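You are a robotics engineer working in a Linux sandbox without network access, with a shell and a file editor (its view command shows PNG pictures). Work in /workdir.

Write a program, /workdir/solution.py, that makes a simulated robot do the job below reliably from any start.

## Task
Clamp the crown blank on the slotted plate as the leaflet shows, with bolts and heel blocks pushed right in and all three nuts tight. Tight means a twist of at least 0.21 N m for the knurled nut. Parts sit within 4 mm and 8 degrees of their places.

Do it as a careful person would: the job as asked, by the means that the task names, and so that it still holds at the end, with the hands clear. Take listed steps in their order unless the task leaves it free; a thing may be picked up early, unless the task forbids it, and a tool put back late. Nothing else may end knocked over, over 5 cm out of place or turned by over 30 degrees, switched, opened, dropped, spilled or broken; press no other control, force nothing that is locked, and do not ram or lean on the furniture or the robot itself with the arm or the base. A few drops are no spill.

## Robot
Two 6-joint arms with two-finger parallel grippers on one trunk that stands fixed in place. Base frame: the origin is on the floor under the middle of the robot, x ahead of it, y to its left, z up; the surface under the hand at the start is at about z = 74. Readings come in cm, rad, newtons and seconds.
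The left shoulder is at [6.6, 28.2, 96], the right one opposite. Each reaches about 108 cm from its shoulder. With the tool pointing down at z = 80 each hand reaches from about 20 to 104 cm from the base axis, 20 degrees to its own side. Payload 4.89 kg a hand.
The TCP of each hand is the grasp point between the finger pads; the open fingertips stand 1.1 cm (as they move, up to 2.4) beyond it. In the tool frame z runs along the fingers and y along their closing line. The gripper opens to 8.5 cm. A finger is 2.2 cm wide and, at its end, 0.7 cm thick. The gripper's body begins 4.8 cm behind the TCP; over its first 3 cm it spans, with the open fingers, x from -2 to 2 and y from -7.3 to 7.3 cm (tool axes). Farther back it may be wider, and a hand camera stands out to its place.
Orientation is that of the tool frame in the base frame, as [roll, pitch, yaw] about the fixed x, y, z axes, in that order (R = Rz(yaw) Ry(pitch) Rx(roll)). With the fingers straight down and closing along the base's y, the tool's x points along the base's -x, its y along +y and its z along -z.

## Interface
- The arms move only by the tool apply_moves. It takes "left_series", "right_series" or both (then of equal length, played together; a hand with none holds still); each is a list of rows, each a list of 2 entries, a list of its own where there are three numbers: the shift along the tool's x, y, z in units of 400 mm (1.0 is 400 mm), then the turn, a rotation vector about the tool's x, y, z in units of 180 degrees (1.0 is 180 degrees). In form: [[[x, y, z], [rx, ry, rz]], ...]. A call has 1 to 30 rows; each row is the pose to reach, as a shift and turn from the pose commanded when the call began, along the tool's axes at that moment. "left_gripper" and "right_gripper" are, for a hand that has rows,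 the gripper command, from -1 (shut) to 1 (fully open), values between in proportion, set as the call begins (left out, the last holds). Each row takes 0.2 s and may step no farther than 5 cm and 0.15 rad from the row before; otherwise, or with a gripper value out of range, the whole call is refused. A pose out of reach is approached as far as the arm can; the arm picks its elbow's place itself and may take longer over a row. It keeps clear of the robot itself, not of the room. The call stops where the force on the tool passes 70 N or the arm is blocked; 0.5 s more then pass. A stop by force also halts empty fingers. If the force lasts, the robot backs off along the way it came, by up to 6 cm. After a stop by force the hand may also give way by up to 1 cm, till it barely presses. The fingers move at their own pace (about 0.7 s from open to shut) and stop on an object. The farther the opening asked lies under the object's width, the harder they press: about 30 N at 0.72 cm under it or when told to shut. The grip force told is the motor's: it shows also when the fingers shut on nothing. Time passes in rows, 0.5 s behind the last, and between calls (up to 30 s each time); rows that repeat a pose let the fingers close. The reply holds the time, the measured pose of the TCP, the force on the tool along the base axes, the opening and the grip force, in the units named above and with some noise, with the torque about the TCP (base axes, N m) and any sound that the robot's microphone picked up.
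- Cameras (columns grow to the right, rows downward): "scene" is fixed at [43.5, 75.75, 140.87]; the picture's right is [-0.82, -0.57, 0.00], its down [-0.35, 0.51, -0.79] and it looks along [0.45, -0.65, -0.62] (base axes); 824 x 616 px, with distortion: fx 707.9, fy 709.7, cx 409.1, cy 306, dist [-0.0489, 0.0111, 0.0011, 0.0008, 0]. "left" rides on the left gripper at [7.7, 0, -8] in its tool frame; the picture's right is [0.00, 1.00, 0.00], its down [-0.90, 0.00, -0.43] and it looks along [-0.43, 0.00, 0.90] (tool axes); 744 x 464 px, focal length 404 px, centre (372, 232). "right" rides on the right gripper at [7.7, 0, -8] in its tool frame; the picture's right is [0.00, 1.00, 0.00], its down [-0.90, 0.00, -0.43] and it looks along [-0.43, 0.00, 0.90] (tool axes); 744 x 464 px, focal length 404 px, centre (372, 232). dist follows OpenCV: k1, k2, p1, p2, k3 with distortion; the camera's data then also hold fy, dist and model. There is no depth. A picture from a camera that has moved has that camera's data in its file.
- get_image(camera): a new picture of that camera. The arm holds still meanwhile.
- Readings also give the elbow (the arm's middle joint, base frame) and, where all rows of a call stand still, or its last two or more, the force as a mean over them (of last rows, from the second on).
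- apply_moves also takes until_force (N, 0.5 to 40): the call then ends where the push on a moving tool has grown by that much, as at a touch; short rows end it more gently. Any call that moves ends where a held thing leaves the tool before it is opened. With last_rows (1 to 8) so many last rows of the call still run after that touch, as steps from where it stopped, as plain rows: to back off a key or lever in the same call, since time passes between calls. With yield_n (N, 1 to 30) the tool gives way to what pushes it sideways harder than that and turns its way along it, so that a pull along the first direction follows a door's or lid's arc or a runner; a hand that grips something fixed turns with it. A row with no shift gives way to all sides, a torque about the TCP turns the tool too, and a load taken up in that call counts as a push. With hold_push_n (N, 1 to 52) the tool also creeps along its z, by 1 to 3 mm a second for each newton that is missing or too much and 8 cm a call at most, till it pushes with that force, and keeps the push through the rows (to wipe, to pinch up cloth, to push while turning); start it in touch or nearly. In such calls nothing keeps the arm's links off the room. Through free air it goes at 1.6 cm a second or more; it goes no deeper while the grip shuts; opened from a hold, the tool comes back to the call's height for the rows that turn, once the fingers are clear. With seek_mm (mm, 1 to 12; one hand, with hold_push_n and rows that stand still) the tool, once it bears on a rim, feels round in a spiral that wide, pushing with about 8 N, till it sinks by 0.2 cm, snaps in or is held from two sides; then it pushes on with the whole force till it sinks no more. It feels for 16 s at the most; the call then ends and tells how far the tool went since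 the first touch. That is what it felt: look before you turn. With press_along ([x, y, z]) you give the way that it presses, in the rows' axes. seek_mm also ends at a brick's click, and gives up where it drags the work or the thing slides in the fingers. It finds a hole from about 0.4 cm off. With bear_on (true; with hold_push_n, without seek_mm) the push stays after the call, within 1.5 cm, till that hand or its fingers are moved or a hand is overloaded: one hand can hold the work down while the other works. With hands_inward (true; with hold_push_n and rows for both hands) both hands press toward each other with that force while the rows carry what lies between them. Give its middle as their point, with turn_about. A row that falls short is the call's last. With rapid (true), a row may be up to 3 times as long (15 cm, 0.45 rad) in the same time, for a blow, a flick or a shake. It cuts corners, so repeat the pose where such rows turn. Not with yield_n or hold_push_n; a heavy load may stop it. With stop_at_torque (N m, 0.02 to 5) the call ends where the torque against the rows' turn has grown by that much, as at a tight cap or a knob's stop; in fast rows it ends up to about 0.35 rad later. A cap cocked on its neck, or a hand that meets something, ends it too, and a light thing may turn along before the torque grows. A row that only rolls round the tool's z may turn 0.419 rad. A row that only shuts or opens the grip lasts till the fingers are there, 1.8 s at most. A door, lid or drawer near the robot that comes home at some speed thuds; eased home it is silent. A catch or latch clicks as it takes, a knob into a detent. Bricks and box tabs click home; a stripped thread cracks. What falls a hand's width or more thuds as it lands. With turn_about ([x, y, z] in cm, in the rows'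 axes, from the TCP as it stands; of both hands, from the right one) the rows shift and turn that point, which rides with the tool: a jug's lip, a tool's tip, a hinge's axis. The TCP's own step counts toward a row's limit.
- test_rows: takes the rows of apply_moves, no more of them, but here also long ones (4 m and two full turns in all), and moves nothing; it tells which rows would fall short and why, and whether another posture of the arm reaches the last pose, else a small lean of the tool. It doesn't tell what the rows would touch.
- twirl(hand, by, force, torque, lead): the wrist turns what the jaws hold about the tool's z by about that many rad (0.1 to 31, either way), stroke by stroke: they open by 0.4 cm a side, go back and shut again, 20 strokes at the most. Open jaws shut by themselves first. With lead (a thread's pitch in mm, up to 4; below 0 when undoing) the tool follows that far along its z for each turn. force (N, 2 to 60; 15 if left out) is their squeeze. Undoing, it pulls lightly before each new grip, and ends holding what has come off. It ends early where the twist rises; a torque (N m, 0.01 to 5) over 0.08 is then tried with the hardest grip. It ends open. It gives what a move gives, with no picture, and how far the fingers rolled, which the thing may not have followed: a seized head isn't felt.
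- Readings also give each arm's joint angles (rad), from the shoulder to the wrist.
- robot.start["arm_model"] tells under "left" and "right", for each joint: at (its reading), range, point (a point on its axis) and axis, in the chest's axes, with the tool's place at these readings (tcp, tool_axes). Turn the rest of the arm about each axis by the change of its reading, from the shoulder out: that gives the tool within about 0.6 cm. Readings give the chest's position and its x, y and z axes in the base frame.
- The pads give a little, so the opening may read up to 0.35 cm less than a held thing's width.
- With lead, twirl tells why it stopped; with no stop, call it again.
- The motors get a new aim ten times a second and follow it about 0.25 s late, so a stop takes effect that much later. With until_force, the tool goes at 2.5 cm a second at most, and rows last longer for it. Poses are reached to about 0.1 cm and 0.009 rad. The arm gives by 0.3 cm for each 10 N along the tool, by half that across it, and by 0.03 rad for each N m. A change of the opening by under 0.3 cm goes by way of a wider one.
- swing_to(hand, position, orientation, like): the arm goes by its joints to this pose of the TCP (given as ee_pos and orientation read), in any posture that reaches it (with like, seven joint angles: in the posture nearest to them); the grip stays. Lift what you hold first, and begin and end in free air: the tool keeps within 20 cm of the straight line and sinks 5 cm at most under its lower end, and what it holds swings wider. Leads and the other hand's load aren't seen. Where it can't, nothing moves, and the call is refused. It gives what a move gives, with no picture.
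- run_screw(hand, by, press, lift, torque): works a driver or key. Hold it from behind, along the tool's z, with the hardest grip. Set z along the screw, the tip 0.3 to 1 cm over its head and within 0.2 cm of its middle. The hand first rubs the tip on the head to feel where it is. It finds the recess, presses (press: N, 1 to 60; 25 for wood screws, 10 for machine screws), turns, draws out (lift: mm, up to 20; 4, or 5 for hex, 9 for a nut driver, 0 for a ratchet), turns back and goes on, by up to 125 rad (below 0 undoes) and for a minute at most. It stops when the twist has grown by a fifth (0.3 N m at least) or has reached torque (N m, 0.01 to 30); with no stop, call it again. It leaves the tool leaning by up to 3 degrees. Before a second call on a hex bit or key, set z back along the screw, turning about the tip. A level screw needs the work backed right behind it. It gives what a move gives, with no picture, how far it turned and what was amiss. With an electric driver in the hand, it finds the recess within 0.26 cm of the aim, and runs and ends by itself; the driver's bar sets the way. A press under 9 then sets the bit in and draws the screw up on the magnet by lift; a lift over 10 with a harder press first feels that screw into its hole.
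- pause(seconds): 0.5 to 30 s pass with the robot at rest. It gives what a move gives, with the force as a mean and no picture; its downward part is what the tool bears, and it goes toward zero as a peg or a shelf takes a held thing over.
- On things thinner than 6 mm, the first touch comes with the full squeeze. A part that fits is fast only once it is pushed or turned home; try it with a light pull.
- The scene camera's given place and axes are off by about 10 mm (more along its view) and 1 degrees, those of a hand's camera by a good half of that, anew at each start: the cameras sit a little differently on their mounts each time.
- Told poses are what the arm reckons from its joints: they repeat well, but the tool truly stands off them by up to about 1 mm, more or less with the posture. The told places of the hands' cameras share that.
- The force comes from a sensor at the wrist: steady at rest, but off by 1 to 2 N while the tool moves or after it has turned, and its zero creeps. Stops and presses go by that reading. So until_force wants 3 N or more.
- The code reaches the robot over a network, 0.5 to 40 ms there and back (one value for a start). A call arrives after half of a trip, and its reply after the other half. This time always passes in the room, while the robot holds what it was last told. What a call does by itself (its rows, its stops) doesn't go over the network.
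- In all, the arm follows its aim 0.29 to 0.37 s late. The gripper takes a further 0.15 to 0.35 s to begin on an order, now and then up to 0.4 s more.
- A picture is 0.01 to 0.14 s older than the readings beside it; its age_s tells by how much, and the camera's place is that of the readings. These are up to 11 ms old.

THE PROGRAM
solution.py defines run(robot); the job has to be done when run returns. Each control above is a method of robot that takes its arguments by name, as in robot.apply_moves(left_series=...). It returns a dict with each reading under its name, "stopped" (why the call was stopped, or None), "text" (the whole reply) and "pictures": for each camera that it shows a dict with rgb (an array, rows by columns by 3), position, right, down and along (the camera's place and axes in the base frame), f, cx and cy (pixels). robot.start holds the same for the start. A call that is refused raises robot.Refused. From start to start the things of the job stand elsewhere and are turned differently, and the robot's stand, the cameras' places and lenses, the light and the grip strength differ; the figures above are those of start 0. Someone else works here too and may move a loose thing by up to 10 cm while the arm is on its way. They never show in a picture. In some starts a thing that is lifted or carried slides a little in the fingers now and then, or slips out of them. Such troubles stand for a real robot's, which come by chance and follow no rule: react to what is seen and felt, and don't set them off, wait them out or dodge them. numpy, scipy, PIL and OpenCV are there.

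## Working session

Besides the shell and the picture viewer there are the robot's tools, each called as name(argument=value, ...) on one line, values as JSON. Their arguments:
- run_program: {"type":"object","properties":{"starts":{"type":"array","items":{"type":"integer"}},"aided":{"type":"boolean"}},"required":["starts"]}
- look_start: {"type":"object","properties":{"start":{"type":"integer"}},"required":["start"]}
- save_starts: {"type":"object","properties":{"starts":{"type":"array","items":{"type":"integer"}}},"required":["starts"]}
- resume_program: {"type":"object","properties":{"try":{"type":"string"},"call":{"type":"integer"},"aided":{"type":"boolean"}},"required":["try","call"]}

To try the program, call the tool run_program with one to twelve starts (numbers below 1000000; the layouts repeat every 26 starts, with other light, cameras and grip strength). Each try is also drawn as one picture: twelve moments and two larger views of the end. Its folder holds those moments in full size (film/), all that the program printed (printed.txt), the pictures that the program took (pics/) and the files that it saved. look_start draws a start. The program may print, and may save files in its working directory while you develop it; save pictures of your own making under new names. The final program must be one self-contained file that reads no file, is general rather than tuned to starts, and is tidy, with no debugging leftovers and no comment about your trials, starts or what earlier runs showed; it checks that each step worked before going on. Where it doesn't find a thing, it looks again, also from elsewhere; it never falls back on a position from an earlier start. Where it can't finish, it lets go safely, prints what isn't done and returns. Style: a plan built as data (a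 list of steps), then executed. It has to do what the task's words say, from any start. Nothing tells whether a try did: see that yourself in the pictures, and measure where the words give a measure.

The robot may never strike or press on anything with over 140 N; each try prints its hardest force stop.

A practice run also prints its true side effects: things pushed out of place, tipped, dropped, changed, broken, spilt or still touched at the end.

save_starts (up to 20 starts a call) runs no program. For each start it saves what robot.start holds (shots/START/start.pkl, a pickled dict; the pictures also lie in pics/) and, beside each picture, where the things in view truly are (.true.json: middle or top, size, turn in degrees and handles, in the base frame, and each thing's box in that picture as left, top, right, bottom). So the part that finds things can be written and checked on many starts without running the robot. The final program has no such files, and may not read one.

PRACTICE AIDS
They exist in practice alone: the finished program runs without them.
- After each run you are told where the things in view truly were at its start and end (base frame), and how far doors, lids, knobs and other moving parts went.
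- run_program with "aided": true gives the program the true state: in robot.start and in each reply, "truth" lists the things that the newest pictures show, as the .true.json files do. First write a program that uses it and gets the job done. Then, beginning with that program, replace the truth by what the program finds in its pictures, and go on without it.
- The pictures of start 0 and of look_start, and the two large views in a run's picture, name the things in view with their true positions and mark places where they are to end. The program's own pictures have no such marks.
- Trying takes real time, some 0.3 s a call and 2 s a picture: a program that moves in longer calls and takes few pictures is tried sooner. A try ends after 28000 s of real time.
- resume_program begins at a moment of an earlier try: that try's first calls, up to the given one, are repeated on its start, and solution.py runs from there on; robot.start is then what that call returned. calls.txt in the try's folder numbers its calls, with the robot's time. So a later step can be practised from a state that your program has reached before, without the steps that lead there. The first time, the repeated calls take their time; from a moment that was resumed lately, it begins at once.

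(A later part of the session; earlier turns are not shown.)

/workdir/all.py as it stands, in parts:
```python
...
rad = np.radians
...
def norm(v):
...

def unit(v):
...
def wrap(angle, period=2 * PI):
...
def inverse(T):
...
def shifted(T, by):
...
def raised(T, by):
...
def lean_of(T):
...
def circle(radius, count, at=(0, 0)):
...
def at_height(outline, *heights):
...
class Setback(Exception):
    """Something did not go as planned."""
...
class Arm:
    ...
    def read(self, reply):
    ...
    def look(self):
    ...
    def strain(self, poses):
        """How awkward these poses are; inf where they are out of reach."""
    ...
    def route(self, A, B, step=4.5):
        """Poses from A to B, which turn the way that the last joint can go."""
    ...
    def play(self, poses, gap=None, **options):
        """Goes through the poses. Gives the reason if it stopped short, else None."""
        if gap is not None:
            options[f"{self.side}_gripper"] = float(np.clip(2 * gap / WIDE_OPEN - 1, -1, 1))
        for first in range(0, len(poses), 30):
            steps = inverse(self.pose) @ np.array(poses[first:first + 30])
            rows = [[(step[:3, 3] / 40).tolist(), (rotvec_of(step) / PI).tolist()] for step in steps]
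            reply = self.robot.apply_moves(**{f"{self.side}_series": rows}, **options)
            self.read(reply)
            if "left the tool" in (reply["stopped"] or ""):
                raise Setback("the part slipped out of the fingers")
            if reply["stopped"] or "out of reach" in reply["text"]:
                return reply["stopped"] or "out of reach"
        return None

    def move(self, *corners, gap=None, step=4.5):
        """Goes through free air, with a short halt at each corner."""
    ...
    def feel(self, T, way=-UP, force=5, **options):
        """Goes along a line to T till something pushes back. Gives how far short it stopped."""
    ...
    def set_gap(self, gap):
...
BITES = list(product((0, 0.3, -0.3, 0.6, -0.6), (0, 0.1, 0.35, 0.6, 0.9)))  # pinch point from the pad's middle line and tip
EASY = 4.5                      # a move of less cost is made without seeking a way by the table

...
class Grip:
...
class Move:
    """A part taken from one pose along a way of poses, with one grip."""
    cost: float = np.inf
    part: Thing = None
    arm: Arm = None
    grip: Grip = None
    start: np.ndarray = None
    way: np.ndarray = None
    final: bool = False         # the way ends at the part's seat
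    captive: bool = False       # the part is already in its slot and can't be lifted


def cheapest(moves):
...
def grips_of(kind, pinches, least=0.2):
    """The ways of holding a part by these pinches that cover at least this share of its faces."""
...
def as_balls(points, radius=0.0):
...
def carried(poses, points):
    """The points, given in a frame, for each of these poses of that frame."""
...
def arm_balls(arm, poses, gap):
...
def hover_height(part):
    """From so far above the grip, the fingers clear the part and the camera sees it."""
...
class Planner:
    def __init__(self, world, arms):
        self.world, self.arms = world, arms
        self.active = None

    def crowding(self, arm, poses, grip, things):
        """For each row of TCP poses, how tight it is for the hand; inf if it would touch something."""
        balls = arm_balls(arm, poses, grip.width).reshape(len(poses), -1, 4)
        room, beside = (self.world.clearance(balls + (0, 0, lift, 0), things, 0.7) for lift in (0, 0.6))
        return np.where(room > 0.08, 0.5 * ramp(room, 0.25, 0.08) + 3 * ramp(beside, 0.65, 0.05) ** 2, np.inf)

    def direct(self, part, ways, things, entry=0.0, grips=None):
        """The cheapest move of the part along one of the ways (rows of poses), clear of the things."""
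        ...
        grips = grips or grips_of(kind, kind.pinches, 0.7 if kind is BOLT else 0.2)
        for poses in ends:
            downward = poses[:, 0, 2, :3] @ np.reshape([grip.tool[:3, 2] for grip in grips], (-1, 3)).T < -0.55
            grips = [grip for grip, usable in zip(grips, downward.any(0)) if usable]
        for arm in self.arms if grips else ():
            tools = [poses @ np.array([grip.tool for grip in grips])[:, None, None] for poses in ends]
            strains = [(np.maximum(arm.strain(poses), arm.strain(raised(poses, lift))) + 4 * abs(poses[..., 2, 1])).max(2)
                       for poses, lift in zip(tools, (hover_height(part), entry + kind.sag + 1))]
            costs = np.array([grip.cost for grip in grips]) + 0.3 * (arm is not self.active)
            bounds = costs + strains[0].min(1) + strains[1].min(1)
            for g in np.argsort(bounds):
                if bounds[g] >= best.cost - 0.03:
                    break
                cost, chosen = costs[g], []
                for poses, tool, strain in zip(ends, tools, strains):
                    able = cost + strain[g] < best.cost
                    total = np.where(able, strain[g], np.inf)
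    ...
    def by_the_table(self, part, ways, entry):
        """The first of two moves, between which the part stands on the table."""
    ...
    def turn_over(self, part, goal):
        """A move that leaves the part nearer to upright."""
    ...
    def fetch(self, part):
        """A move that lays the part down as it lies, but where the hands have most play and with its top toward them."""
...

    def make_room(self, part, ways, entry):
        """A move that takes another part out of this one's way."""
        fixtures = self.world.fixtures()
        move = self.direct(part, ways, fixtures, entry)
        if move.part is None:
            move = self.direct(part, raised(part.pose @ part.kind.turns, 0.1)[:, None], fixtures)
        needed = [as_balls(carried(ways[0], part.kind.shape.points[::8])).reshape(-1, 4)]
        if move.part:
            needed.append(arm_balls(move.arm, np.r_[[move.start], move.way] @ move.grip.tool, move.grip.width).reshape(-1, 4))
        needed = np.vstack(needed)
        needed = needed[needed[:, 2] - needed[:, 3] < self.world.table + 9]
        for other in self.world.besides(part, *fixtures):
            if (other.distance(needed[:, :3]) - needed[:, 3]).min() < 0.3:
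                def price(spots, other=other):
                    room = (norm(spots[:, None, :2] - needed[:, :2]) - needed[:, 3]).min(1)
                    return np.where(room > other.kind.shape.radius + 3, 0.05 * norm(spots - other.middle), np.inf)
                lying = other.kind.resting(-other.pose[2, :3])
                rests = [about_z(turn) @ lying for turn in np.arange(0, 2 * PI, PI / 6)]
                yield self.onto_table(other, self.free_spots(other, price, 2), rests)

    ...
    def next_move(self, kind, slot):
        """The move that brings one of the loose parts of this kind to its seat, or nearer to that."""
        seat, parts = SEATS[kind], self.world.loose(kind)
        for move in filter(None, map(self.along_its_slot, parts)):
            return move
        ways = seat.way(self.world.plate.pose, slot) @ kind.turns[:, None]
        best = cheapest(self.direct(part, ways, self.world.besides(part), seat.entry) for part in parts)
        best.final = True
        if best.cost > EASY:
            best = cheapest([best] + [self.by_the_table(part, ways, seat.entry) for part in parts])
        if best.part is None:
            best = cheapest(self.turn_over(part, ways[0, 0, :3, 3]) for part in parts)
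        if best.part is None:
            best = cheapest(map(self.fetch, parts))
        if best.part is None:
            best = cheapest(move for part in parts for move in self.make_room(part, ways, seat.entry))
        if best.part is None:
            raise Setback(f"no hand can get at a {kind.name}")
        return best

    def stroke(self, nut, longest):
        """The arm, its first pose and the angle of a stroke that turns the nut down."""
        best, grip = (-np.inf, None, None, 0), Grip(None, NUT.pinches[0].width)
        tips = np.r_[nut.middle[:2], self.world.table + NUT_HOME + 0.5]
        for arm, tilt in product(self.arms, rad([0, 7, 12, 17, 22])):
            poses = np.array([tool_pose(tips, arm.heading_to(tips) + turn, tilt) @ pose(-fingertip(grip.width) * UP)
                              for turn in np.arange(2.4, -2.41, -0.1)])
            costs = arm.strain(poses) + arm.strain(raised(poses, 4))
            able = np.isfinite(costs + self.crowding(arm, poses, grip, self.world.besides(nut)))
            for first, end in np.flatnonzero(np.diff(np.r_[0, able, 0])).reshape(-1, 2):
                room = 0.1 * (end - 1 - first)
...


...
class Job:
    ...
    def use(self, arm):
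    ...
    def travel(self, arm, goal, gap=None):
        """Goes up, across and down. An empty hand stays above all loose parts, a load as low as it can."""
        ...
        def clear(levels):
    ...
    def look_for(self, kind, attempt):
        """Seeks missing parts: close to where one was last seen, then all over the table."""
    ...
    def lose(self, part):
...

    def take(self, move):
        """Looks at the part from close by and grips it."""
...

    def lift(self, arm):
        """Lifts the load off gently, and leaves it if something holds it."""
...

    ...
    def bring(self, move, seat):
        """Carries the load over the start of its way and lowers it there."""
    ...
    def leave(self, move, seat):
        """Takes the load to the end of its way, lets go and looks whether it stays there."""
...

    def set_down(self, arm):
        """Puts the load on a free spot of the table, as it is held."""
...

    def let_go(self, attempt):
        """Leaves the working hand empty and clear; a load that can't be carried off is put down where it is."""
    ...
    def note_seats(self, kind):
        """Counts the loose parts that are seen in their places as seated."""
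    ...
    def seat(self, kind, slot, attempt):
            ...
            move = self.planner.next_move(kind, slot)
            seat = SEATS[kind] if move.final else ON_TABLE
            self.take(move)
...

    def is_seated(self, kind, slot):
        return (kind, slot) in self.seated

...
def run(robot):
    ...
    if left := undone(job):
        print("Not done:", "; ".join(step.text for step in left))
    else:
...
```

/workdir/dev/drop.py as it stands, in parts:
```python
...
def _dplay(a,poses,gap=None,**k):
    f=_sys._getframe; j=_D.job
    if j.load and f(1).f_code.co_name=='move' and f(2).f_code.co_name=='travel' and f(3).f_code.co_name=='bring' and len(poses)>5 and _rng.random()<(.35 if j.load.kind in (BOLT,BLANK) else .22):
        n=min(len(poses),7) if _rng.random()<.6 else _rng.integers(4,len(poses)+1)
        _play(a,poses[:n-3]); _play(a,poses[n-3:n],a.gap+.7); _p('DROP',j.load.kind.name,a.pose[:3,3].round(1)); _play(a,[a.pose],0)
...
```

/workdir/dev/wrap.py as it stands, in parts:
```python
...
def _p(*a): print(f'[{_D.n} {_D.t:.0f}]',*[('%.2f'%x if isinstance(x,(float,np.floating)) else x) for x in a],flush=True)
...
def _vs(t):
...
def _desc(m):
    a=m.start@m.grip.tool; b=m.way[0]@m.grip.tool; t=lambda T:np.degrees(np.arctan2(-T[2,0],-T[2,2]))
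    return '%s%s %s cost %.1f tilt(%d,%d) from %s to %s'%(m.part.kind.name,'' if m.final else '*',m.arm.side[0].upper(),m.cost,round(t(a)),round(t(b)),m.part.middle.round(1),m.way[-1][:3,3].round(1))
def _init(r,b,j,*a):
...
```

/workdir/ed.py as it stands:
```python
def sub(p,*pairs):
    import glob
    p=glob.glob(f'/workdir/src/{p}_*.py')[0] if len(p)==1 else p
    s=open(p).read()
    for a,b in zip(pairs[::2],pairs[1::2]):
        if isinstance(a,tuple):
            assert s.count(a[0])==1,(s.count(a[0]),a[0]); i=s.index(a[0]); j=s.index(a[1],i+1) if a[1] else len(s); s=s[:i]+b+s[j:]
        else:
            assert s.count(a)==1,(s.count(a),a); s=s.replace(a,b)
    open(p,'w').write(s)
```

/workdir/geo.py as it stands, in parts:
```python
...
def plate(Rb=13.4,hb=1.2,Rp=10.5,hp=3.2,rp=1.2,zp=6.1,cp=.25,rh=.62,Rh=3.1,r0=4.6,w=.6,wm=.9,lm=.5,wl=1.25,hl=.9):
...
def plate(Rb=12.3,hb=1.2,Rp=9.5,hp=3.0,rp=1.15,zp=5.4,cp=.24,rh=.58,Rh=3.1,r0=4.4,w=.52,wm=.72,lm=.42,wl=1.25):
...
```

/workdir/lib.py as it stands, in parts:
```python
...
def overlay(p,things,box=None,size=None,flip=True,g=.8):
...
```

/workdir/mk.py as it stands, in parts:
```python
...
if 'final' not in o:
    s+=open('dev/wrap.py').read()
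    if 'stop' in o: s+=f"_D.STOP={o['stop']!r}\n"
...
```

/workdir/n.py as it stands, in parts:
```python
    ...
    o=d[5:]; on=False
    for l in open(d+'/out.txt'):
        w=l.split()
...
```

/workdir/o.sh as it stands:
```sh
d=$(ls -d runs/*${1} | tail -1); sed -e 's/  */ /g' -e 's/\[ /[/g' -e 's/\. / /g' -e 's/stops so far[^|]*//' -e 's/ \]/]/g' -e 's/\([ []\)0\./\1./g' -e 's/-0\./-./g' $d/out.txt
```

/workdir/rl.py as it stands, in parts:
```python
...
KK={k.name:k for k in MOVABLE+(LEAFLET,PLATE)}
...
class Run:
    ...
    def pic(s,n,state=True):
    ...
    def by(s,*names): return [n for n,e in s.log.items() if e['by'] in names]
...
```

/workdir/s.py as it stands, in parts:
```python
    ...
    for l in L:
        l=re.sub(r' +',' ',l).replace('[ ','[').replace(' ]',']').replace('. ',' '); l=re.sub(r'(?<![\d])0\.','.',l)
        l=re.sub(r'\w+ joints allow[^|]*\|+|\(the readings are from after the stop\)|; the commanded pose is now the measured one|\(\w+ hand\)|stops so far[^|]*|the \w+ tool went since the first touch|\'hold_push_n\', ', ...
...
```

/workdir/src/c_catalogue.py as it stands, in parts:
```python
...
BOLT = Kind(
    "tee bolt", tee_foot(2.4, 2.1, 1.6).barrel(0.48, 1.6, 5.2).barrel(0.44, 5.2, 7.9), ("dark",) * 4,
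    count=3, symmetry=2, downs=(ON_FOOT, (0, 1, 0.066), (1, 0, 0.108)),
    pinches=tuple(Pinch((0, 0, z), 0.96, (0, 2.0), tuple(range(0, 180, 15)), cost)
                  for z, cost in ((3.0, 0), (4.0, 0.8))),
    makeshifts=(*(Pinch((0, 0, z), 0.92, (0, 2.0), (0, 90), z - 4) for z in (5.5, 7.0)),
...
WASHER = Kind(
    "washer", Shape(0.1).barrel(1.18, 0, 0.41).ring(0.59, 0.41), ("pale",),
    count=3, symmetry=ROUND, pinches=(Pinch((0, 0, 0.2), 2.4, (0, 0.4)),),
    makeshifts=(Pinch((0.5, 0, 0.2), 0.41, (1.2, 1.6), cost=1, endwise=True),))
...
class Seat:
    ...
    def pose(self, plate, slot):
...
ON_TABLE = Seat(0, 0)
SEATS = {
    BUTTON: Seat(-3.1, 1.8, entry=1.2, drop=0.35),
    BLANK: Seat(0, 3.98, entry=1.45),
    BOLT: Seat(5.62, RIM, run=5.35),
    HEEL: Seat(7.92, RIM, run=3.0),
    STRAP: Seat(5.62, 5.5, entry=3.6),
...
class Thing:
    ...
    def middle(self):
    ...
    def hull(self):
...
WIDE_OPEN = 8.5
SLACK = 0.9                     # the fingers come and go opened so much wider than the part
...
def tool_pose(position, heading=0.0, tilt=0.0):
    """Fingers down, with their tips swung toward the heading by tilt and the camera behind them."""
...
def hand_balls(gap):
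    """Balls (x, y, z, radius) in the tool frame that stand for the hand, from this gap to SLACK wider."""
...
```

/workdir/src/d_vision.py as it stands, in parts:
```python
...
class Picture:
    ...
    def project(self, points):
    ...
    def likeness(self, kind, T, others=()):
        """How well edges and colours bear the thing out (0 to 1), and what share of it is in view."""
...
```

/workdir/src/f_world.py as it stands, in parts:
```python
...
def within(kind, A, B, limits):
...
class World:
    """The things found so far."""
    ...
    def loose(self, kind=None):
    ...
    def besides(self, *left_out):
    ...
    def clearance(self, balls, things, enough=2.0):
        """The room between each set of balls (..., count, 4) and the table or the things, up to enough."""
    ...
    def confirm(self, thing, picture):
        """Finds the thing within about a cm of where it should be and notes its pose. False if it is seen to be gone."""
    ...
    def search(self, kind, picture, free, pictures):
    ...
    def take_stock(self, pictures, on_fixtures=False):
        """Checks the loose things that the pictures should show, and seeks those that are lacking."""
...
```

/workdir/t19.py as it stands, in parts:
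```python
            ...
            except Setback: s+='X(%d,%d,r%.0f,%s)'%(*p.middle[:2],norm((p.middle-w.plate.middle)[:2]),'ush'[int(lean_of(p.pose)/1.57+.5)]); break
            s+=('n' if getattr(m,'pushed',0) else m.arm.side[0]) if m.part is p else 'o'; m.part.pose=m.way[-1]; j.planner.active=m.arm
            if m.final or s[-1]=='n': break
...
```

```bash
cd /workdir && cat > /tmp/e.py <<'E'
import sys; sys.path.insert(0,'/workdir')
from ed import sub
sub('g',"can't be lifted\n","can't be lifted\n    wiped: bool = False         # the part isn't gripped, but wiped along with the fingertips\n",
'''    def make_room(self''','''    def lift_off(self, part, things):
        """The cheapest move that just lifts the part as it lies."""
        grips = grips_of(part.kind, part.kind.pinches + part.kind.makeshifts)
        return self.direct(part, raised(part.pose @ part.kind.turns, 0.1)[:, None], things, grips=grips)

    def wipes(self, part):
        """Moves that wipe the part to where it can be gripped, with the fingertips behind it or, if it is flat, on it."""
        things, (bottom, top) = self.world.besides(part), np.sort(part.hull[:, 2])[[0, -1]]
        hands = np.array([tool_pose((0, 0, 0), *rad(angles)) for angles in product(range(0, 360, 15), (0, 12, -12, 24, -24))])
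        tips = carried(hands, hand_balls(0)[:, :3])
        hands = shifted(hands, -np.array([points[points[:, 2] < points[:, 2].min() + 0.01].mean(0) for points in tips]))
        for along in at_height(circle(1, 16), 0):
            way = np.array([shifted(part.pose, length * along) for length in (0, 1, 2, 3)])
            if self.world.clearance(as_balls(carried(raised(way[1:], 0.4), part.kind.shape.points)), things).min() < 0:
                continue
            onward = min(self.lift_off(replace(part, pose=way[-1]), things).cost, 30 + 3 * along[0])
            behind = ((part.hull - part.middle) @ along).min() - 1.8
            touches = [(behind, bottom + 0.15)] + [(ahead, top) for ahead in (0, 0.7, 1.4) if top - bottom < FLAT_PART]
            starts = np.vstack([shifted(hands, np.r_[part.middle[:2], z] + ahead * along) for ahead, z in touches])
            tools = way @ inverse(part.pose) @ starts[:, None]
            for arm in self.arms:
                costs = arm.strain(raised(tools, hover_height(part))).max(1) + self.crowding(arm, tools, Grip(None, 0), things)
                costs[np.isinf(self.crowding(arm, raised(starts, 0.1), Grip(None, 0), [part]))] = np.inf
                grip = Grip(inverse(part.pose) @ starts[costs.argmin()], 0)
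                if np.isfinite(costs.min()):
                    yield Move(costs.min() + onward, part, arm, grip, part.pose, way, wiped=True)

    def make_room(self''',
'''            move = self.direct(part, raised(part.pose @ part.kind.turns, 0.1)[:, None], fixtures)''','''            move = self.lift_off(part, fixtures)''',
('''        if best.part is None:
            best = cheapest(self.turn_over''','    def stroke'),'''        for moves in ([best],
                      (self.turn_over(part, ways[0, 0, :3, 3]) for part in parts),
                      (self.fetch(part) for part in parts),
                      (move for part in parts for move in self.make_room(part, ways, seat.entry)),
                      (move for part in parts for move in self.wipes(part))):
            if (move := cheapest(moves)).part:
                return move
        raise Setback(f"no hand can get at a {kind.name}")

''','EASY = 4.5 ','FLAT_PART = 0.7                 # a part that lies lower than this can be drawn along under the fingertips\nEASY = 4.5 ')
sub('h',('    def take(self','    def lift('),'''    def approach(self, move):
        """Looks at the part from close by and sets the open fingers down at it. Gives the pose aimed at."""
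        arm, part, grip, planned = move.arm, move.part, move.grip, move.part.pose
        self.use(arm)
        self.travel(arm, raised(move.start @ grip.tool, hover_height(part)), min(grip.width + 3, WIDE_OPEN))
        if not self.world.confirm(part, arm.look()):
            self.lose(part)
            raise Setback(f"the {part.kind.name} is no longer where it was")
        if not within(part.kind, planned, part.pose, (0.5, 0.2)):
            raise Setback(f"the {part.kind.name} lies otherwise than planned for")
        target = part.pose @ inverse(planned) @ move.start @ grip.tool
        arm.move(raised(target, hover_height(part) - 1.2), gap=grip.width + SLACK)
        self.lose(part)
        self.planner.tried.append(target)
        if arm.feel(target) > 0.3:
            raise Setback(f"the fingers met something on their way to the {part.kind.name}")
        return target

    def wipe(self, move):
        """Pushes the part along, or draws it along under the fingertips if they rest on it."""
        arm, part, shift = move.arm, move.part, (move.way[-1] - move.way[0])[:3, 3]
        start = self.approach(move)
        if arm_balls(arm, start, 0)[:, 2].min() > part.hull[:, 2].max() - 0.05:
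            arm.play([start] * 8 + arm.route(start, shifted(start, shift), 0.2), hold_push_n=5, press_along=list(-start[2, :3]))
        else:
            arm.feel(shifted(start, shift + 0.6 * unit(shift)), unit(shift), 8)
        arm.move(raised(arm.pose, hover_height(part)), step=1.5)

    def take(self, move):
        arm, kind, grip = move.arm, move.part.kind, move.grip
        target = self.approach(move)
        miss = (inverse(arm.pose) @ target)[:3, 3] * (1, 0, 1)
        arm.set_gap(0)
        if not -0.36 < arm.gap - grip.width < 0.25:
            arm.set_gap(max(arm.gap, grip.width) + SLACK)
            raise Setback(f"the fingers did not close on the {kind.name} as they should")
        self.load = Thing(kind, pose(miss) @ inverse(grip.tool))

''',
('            seat = SEATS[kind] if move.final','    def is_seated'),'''            (self.wipe if move.wiped else self.carry)(move)
            self.note_seats(kind)

''',
'    def set_down(self','''    def carry(self, move):
        seat = SEATS[move.part.kind] if move.final else ON_TABLE
        self.take(move)
        if not move.captive:
            self.lift(move.arm)
            self.bring(move, seat)
        self.leave(move, seat)
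        self.planner.tried.clear()

    def set_down(self''')
sub('g','        self.active = None\n','''        self.active = None
        self.tried = []         # TCP poses of the tries since the last one that worked

    def staleness(self, poses):
        """What these TCP poses cost for being like those of tries that failed."""
        return sum(2.0 * (norm((poses - T)[..., :3, 3]) + 2 * norm((poses - T)[..., :3, 0]) < 0.8) for T in self.tried)
''',
"            costs = np.array([grip.cost for grip in grips])","            strains[0] += self.staleness(tools[0][:, :, 0])\n            costs = np.array([grip.cost for grip in grips])",
"                costs[np.isinf(self.crowding","                costs += self.staleness(starts)\n                costs[np.isinf(self.crowding")
sub('t19.py',"'pushed'","'wiped'")
sub('dev/wrap.py',"'' if m.final else '*'","'' if m.final else '~' if m.wiped else '*'")
E
python3 /tmp/e.py; export OMP_NUM_THREADS=1; (timeout 570 python3 t19.py washer 0 10 > /tmp/a.txt 2>&1 & timeout 570 python3 t19.py blank,nut,heel 0 8 > /tmp/b.txt 2>&1; wait); cat /tmp/a.txt /tmp/b.txt
```

```text
washer touch X(98,0,r14,u) r r r l r r n/33s n/34s r
washer top n/42s r n/60s X(84,11,r3,u)/42s n/42s n/61s X(86,5,r5,u)/54s l X(90,12,r4,u)/35s r
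crown blank touch n r r l on n r n
heel block touch l lll rrr l r rr l l
heel block top ll lll lll l llrr rrr l rr
heel block rim ll ll ll llr ll rrr n l
knurled nut touch r rr l l r rr r ll
knurled nut top l rrrr llll l l rr l l
knurled nut rim r ll ll X(90,0,r11,s) l rr n l
```

```bash
cd /workdir && cat > /tmp/e.py <<'E'
import sys; sys.path.insert(0,'/workdir')
from ed import sub
sub('g',('        if best.cost > EASY:\n','                      (move for part in parts for move in self.make_room'),'''        if best.cost < EASY:
            return best
        free = [part for part in parts if self.lift_off(part, self.world.besides(part)).part]
        for moves in ([best] + [self.by_the_table(part, ways, seat.entry) for part in free],
                      (self.turn_over(part, ways[0, 0, :3, 3]) for part in free),
                      (self.fetch(part) for part in free),
''')
E
python3 /tmp/e.py; cat > dev/w1.py <<'E'
def exp(j,R):
    w=j.world; c=w.plate.pose[:3,3]
    for spot in (c+(-2.5,-4.3,3),c+(-5.5,-9.5,1.2),c+(-18,-3,0)):
        p=max(w.loose(WASHER),key=lambda t:t.middle[0])
        m=j.planner.direct(p,(pose(spot)@WASHER.turns)[:,None],w.besides(p))
        if not m.part: _p('none'); continue
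        try:
          j.carry(m); p=w.things[-1]
          for top,tilted in ((1,0),(0,0),(1,1)):
            global FLAT_PART
            _st=j.planner.staleness
            j.planner.staleness=lambda P:50.*((arm_balls(j.arms[0],P,0)[...,2].min(-1)>p.hull[:,2].max()-.05)!=top)+20.*((P[...,2,2]>-.99)!=tilted) if P.ndim==3 else 0
            lo=j.planner.lift_off; j.planner.lift_off=lambda q,t:Move(abs(norm((q.middle-c)[:2])-norm((spot-c)[:2]))*3)
            m=cheapest(j.planner.wipes(p)); j.planner.staleness=_st; j.planner.lift_off=lo; _p(' plan',_desc(m),top,tilted); b=p.middle
            j.wipe(m); j.look_for(WASHER,1); p=min(w.loose(WASHER),key=lambda t:norm(t.middle-b)); _p('WIPED',(m.way[-1]-m.way[0])[:3,3],p.middle-b,_vs(p))
        except Setback as e: _p(e); j.let_go(0)
E
python3 mk.py stop="seat the" exp=w1
```

```text
(no output)
```

run_program(starts=[115], aided=true)

```text
start 115: the program ran to its end; ended at 214 s after 94 calls; force stops 0; side effects: none; picture: runs/020_start115/film.png
truly, at the start (base frame, cm): crown blank middle [75.2, -28.5, 75.9], turned -84.0 degrees; rest button middle [65.1, -39.7, 75.1], turned -78.0 degrees; tee bolt middle [94.4, 15.2, 77.9], turned -23.0 degrees; heel block middle [84.5, 8.9, 76.2], turned 18.0 degrees; strap clamp middle [67.5, 7.6, 74.7], turned 162.0 degrees; clamp washer middle [90.2, -23.1, 76.0], turned -88.0 degrees; rest button middle [93.7, -41.0, 75.1], turned 171.0 degrees; tee bolt middle [92.5, 19.4, 77.9], turned -19.0 degrees; heel block middle [79.7, 18.0, 76.2], turned 32.0 degrees; strap clamp middle [72.0, 22.9, 74.7], turned -88.0 degrees; clamp washer middle [90.4, -28.3, 76.0], turned -88.0 degrees; rest button middle [60.6, -26.4, 75.1], turned 103.0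 degrees; tee bolt middle [86.8, 29.5, 77.9], turned 10.0 degrees; heel block middle [80.8, 28.1, 76.2], turned 24.0 degrees; strap clamp middle [64.7, 22.5, 74.7], turned -62.0 degrees; clamp washer middle [90.6, -33.5, 76.0], turned -88.0 degrees
truly, at the end (base frame, cm): crown blank middle [75.2, -28.5, 75.9], turned -84.0 degrees; rest button middle [65.1, -39.7, 75.1], turned -78.0 degrees; tee bolt middle [94.4, 15.2, 77.9], turned -23.0 degrees; heel block middle [84.5, 8.9, 76.2], turned 18.0 degrees; strap clamp middle [67.5, 7.6, 74.7], turned 162.0 degrees; clamp washer middle [90.2, -23.1, 76.0], turned -88.0 degrees; rest button middle [93.7, -41.0, 75.1], turned 171.0 degrees; tee bolt middle [92.5, 19.4, 77.9], turned -19.0 degrees; heel block middle [79.7, 18.0, 76.2], turned 32.0 degrees; strap clamp middle [72.0, 22.9, 74.7], turned -88.0 degrees; clamp washer middle [77.5, -15.6, 75.9], turned -30.0 degrees; rest button middle [60.6, -26.4, 75.1], turned 103.0 degrees; tee bolt middle [86.8, 29.5, 77.9], turned 10.0 degrees; heel block middle [80.8, 28.1, 76.2], turned 24.0 degrees; strap clamp middle [64.7, 22.5, 74.7], turned -62.0 degrees; clamp washer middle [79.3, -8.8, 77.1], turned -81.0 degrees
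crash
```

```bash
cd /workdir; ./o.sh 020_start115 | grep -v "confirm True\|feel\|in_hand" | cut -c1-200
```

```text
bash: ./o.sh: Permission denied
```

```bash
cd /workdir && bash o.sh 020_start115 | grep -v "confirm True\|in_hand" | cut -c1-170
```

```text
[0 0] == find the plate and the parts
[30 41] stock 26s {} []
[30 41] == seat the rest button of the right slot
[34 79] feel .01 e [-.02 -.02 .01] F [-.3 .7 .4] 
[36 82] feel -.04 e [0 0 .04] F [.2 -.5 -.8] 
[40 88] feel .20 e [-.05 -.02 .2] F [-.5 -.1 .5] hit
[44 93] plan washer~ R cost .8 tilt(0,0) from [80.4 -10.3 77.2] to [78.2 -8.2 77] 1 0
[48 107] feel .03 e [-.01 -.04 .03] F [-.3 0 2] 
[56 123] stock 0s {'washer': np.int64(1)} []
[56 123] stock 1s {} []
[56 123] WIPED [-2.12 2.12 0] [-1.42 1.56 -.04] err[.03 .02 .04]
[56 123] plan washer~ R cost 1.0 tilt(0,0) from [78.9 -8.8 77.1] to [77.8 -6 76.9] 0 0
[60 140] feel -.02 e [-.04 .06 -.02] F [.7 -.1 .2] 
[61 143] feel .06 e [.03 -.05 .02] F [.3 -.4 -.8] 
[68 154] stock 1s {'washer': np.int64(1)} []
[68 154] stock 1s {} []
[68 154] WIPED [-1.15 2.77 0] [-.8 2.72 0] err[.03 .05 .04]
[68 154] plan washer~ R cost 1.1 tilt(-12,-12) from [78.1 -6.1 77.1] to [79.3 -8.8 76.9] 1 1
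[72 173] feel .07 e [-.04 .09 .07] F [.5 .6 1.1] 
[80 189] stock 1s {'washer': np.int64(1)} ['heel block [80.9 28.3 76.1] .55']
[80 189] stock 2s {} ['heel block [80.9 28.3 76.1] .55']
[80 189] WIPED [1.15 -2.77 0] [1.15 -2.72 -0] err[-.02 .02 .04]
[84 201] feel -.02 e [.01 .02 -.02] F [-.1 -.1 -.3] 
[86 204] feel -.02 e [-.03 .01 .02] F [-.4 .2 -.4] 
[90 211] feel .79 e [.05 -.05 .79] F [-.3 -.4 .3] hit
Traceback (most recent call last):
 File "solution.py", line 1865, in run
 try: _run(R)
 ~~~~^^^
 File "solution.py", line 1785, in run
 if not attempt(robot, step.text, step.action, job, *step.what, made[step]):
 ~~~~~~~^^^^^^^^^^^^^^^^^^^^^^^^^^^^^^^^^^^^^^^^^^^^^^^^^^^^^^^^^^^^
 File "solution.py", line 1860, in attempt
 if _D.STOP and _D.STOP in text: raise _Stop
 ^^^^^^^^^^^
<run_path>._Stop

During handling of the above exception, another exception occurred:

Traceback (most recent call last):
 File "solution.py", line 1867, in run
 if _D.EXP: _D.EXP(_D.job,R)
 ~~~~~~^^^^^^^^^^
 File "solution.py", line 1885, in exp
 m=cheapest(j.planner.wipes(p)); j.planner.staleness=_st; j.planner.lift_off=lo; _p(' plan',_desc(m),top,tilted); b=p.middle
 ~~~~~^^^
 File "solution.py", line 1838, in _desc
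 a=m.start@m.grip.tool; b=m.way[0]@m.grip.tool; t=lambda T:np.degrees(np.arctan2(-T[2,0],-T[2,2]))
 ^^^^^^^^^^^
AttributeError: 'NoneType' object has no attribute 'tool'
[94 214] end
```

```bash
cd /workdir && python3 - <<'E'
from ed import sub
sub('g','FLAT_PART = 0.7                 # a part','LOW_PART = 3.0                  # a part','top - bottom < FLAT_PART','top - bottom < LOW_PART','if it is flat, on it','if it is low, on it')
E
cat > t17.py <<'E'
from rl import *
r=Run('019_start132'); ns=[n for n in r.by('view') if 164<n<175]; P=[r.pic(n) for n in ns]; w=r.job.world
true=[t for t in [Thing(KK[n],*v) for n,*v in r.states[246][1]['things']] if t.kind is BOLT and not t.fixed][0]; print(true.pose,np.degrees(lean_of(true.pose)),r.true(ns[0],true))
print([p.likeness(BOLT,true.pose,w.things) for p in P])
wg=World.weigh
def weigh(s,k,T,*a,**kw):
    t=wg(s,k,T,*a,**kw)
    if k is BOLT: print(len(a),t and (t.middle,round(t.score,2),round(np.degrees(lean_of(t.pose)))))
    return t
World.weigh=weigh
w.take_stock(P); print('fix'); w.take_stock(P,True)
def box(p,t,h): c=p.project(t.middle); return (*(c-h),*(c+h))
cv2.imwrite('v/a.png',np.hstack([overlay(p,[true],box(p,true,100),350) for p in P])[...,::-1])
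E
python3 t17.py
```

```text
[[-0.78 -0.09 -0.61 84.26]
 [ 0.62 -0.13 -0.77 14.94]
 [-0.01 -0.99  0.16 74.99]
 [ 0.    0.    0.    1.  ]] 80.66484326216657 {'name': 'tee bolt', 'centre': [81.8, 11.9, 75.5], 'size': [2.4, 1.8, 7.9], 'yaw': -38.0, 'tilt': 80, 'foot_top_z': [74.0, 77.1]}
[(np.float64(0.6216719731321335), np.float64(0.8983957219251337)), (np.float64(0.643768309887382), np.float64(0.7728613569321534)), (np.float64(0.6531216738944993), np.float64(0.6577540106951871))]
fix
1 (array([82.51,  2.59, 80.24]), np.float64(0.06), 94)
2 (array([82.38,  2.6 , 79.8 ]), np.float64(0.11), 94)
```

View /workdir/v/a.png

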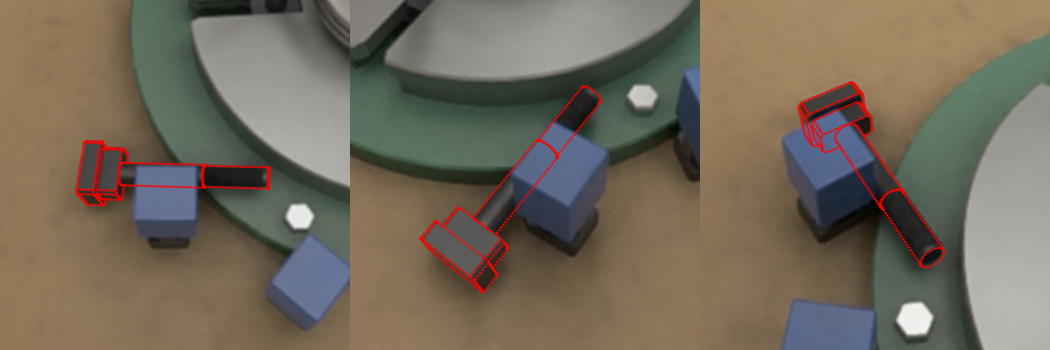

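```bash
cd /workdir && sed -i 's/(.35 if j.load.kind in (BOLT,BLANK) else .22)/(.45 if f(3).f_locals["move"].final else .05)/; s/if _rng.random()<.6 else/if _rng.random()<.4 else/' dev/drop.py && cat > d.py <<'E'
# d.py PATTERN : only the unusual events of stress runs
import sys,glob,re
for d in sorted(glob.glob('runs/'+sys.argv[1]),key=lambda d:(d[:8],int(d.split('start')[1].split('_')[0]))):
    L=open(d+'/out.txt').read().split('\n'); print('#',d[5:],L[-2][:60],'drops',sum('DROP' in l or 'left the tool' in l for l in L)); plan=''; seen={}
    for i,l in enumerate(L):
        l=re.sub(r' +',' ',l).replace('[ ','[').replace(' ]',']').replace('. ',' ').replace('np.int64',''); l=re.sub(r'(?<![\d])0\.','.',l)
        w=l.split()
        if len(w)<3: continue
        if w[2]=='plan': plan=l; show='~' in l or int(w[-1][:-1])>60
        elif w[2]=='stock': show='{}' not in l and 'stock' in L[i-1] and 'stock' in L[i+1] and 'stock' not in L[i-2]
        elif w[2]=='!': show=not re.search('seek_mm|thud|left the tool',l)
        elif l[0]=='[': show=False
        else: show=not re.search('^The crown|slipped',l) and not ('no longer' in l and float(L[i-1].split()[4])<.05 and 'no longer' not in ''.join(L[max(0,i-9):i])); l=l[:70] if l.startswith('Not done') else l.split(': ',1)[-1]
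        key=re.sub(r'[\d.-]','',l); seen[key]=seen.get(key,0)+bool(show)
        if show and seen[key]<3:
            if plan and plan!=l: print(' ',re.sub(r' cost [\d.]+| \d+s$| to \[.*| plan','',plan)[:100],end=' ->')
            plan=''; print('  ',l[:150])
    print(*[f'  x{n} {k[:40]}\n' for k,n in seen.items() if n>2],end='')
E
python3 mk.py stop="run the" exp=drop
```

```text
(no output)
```

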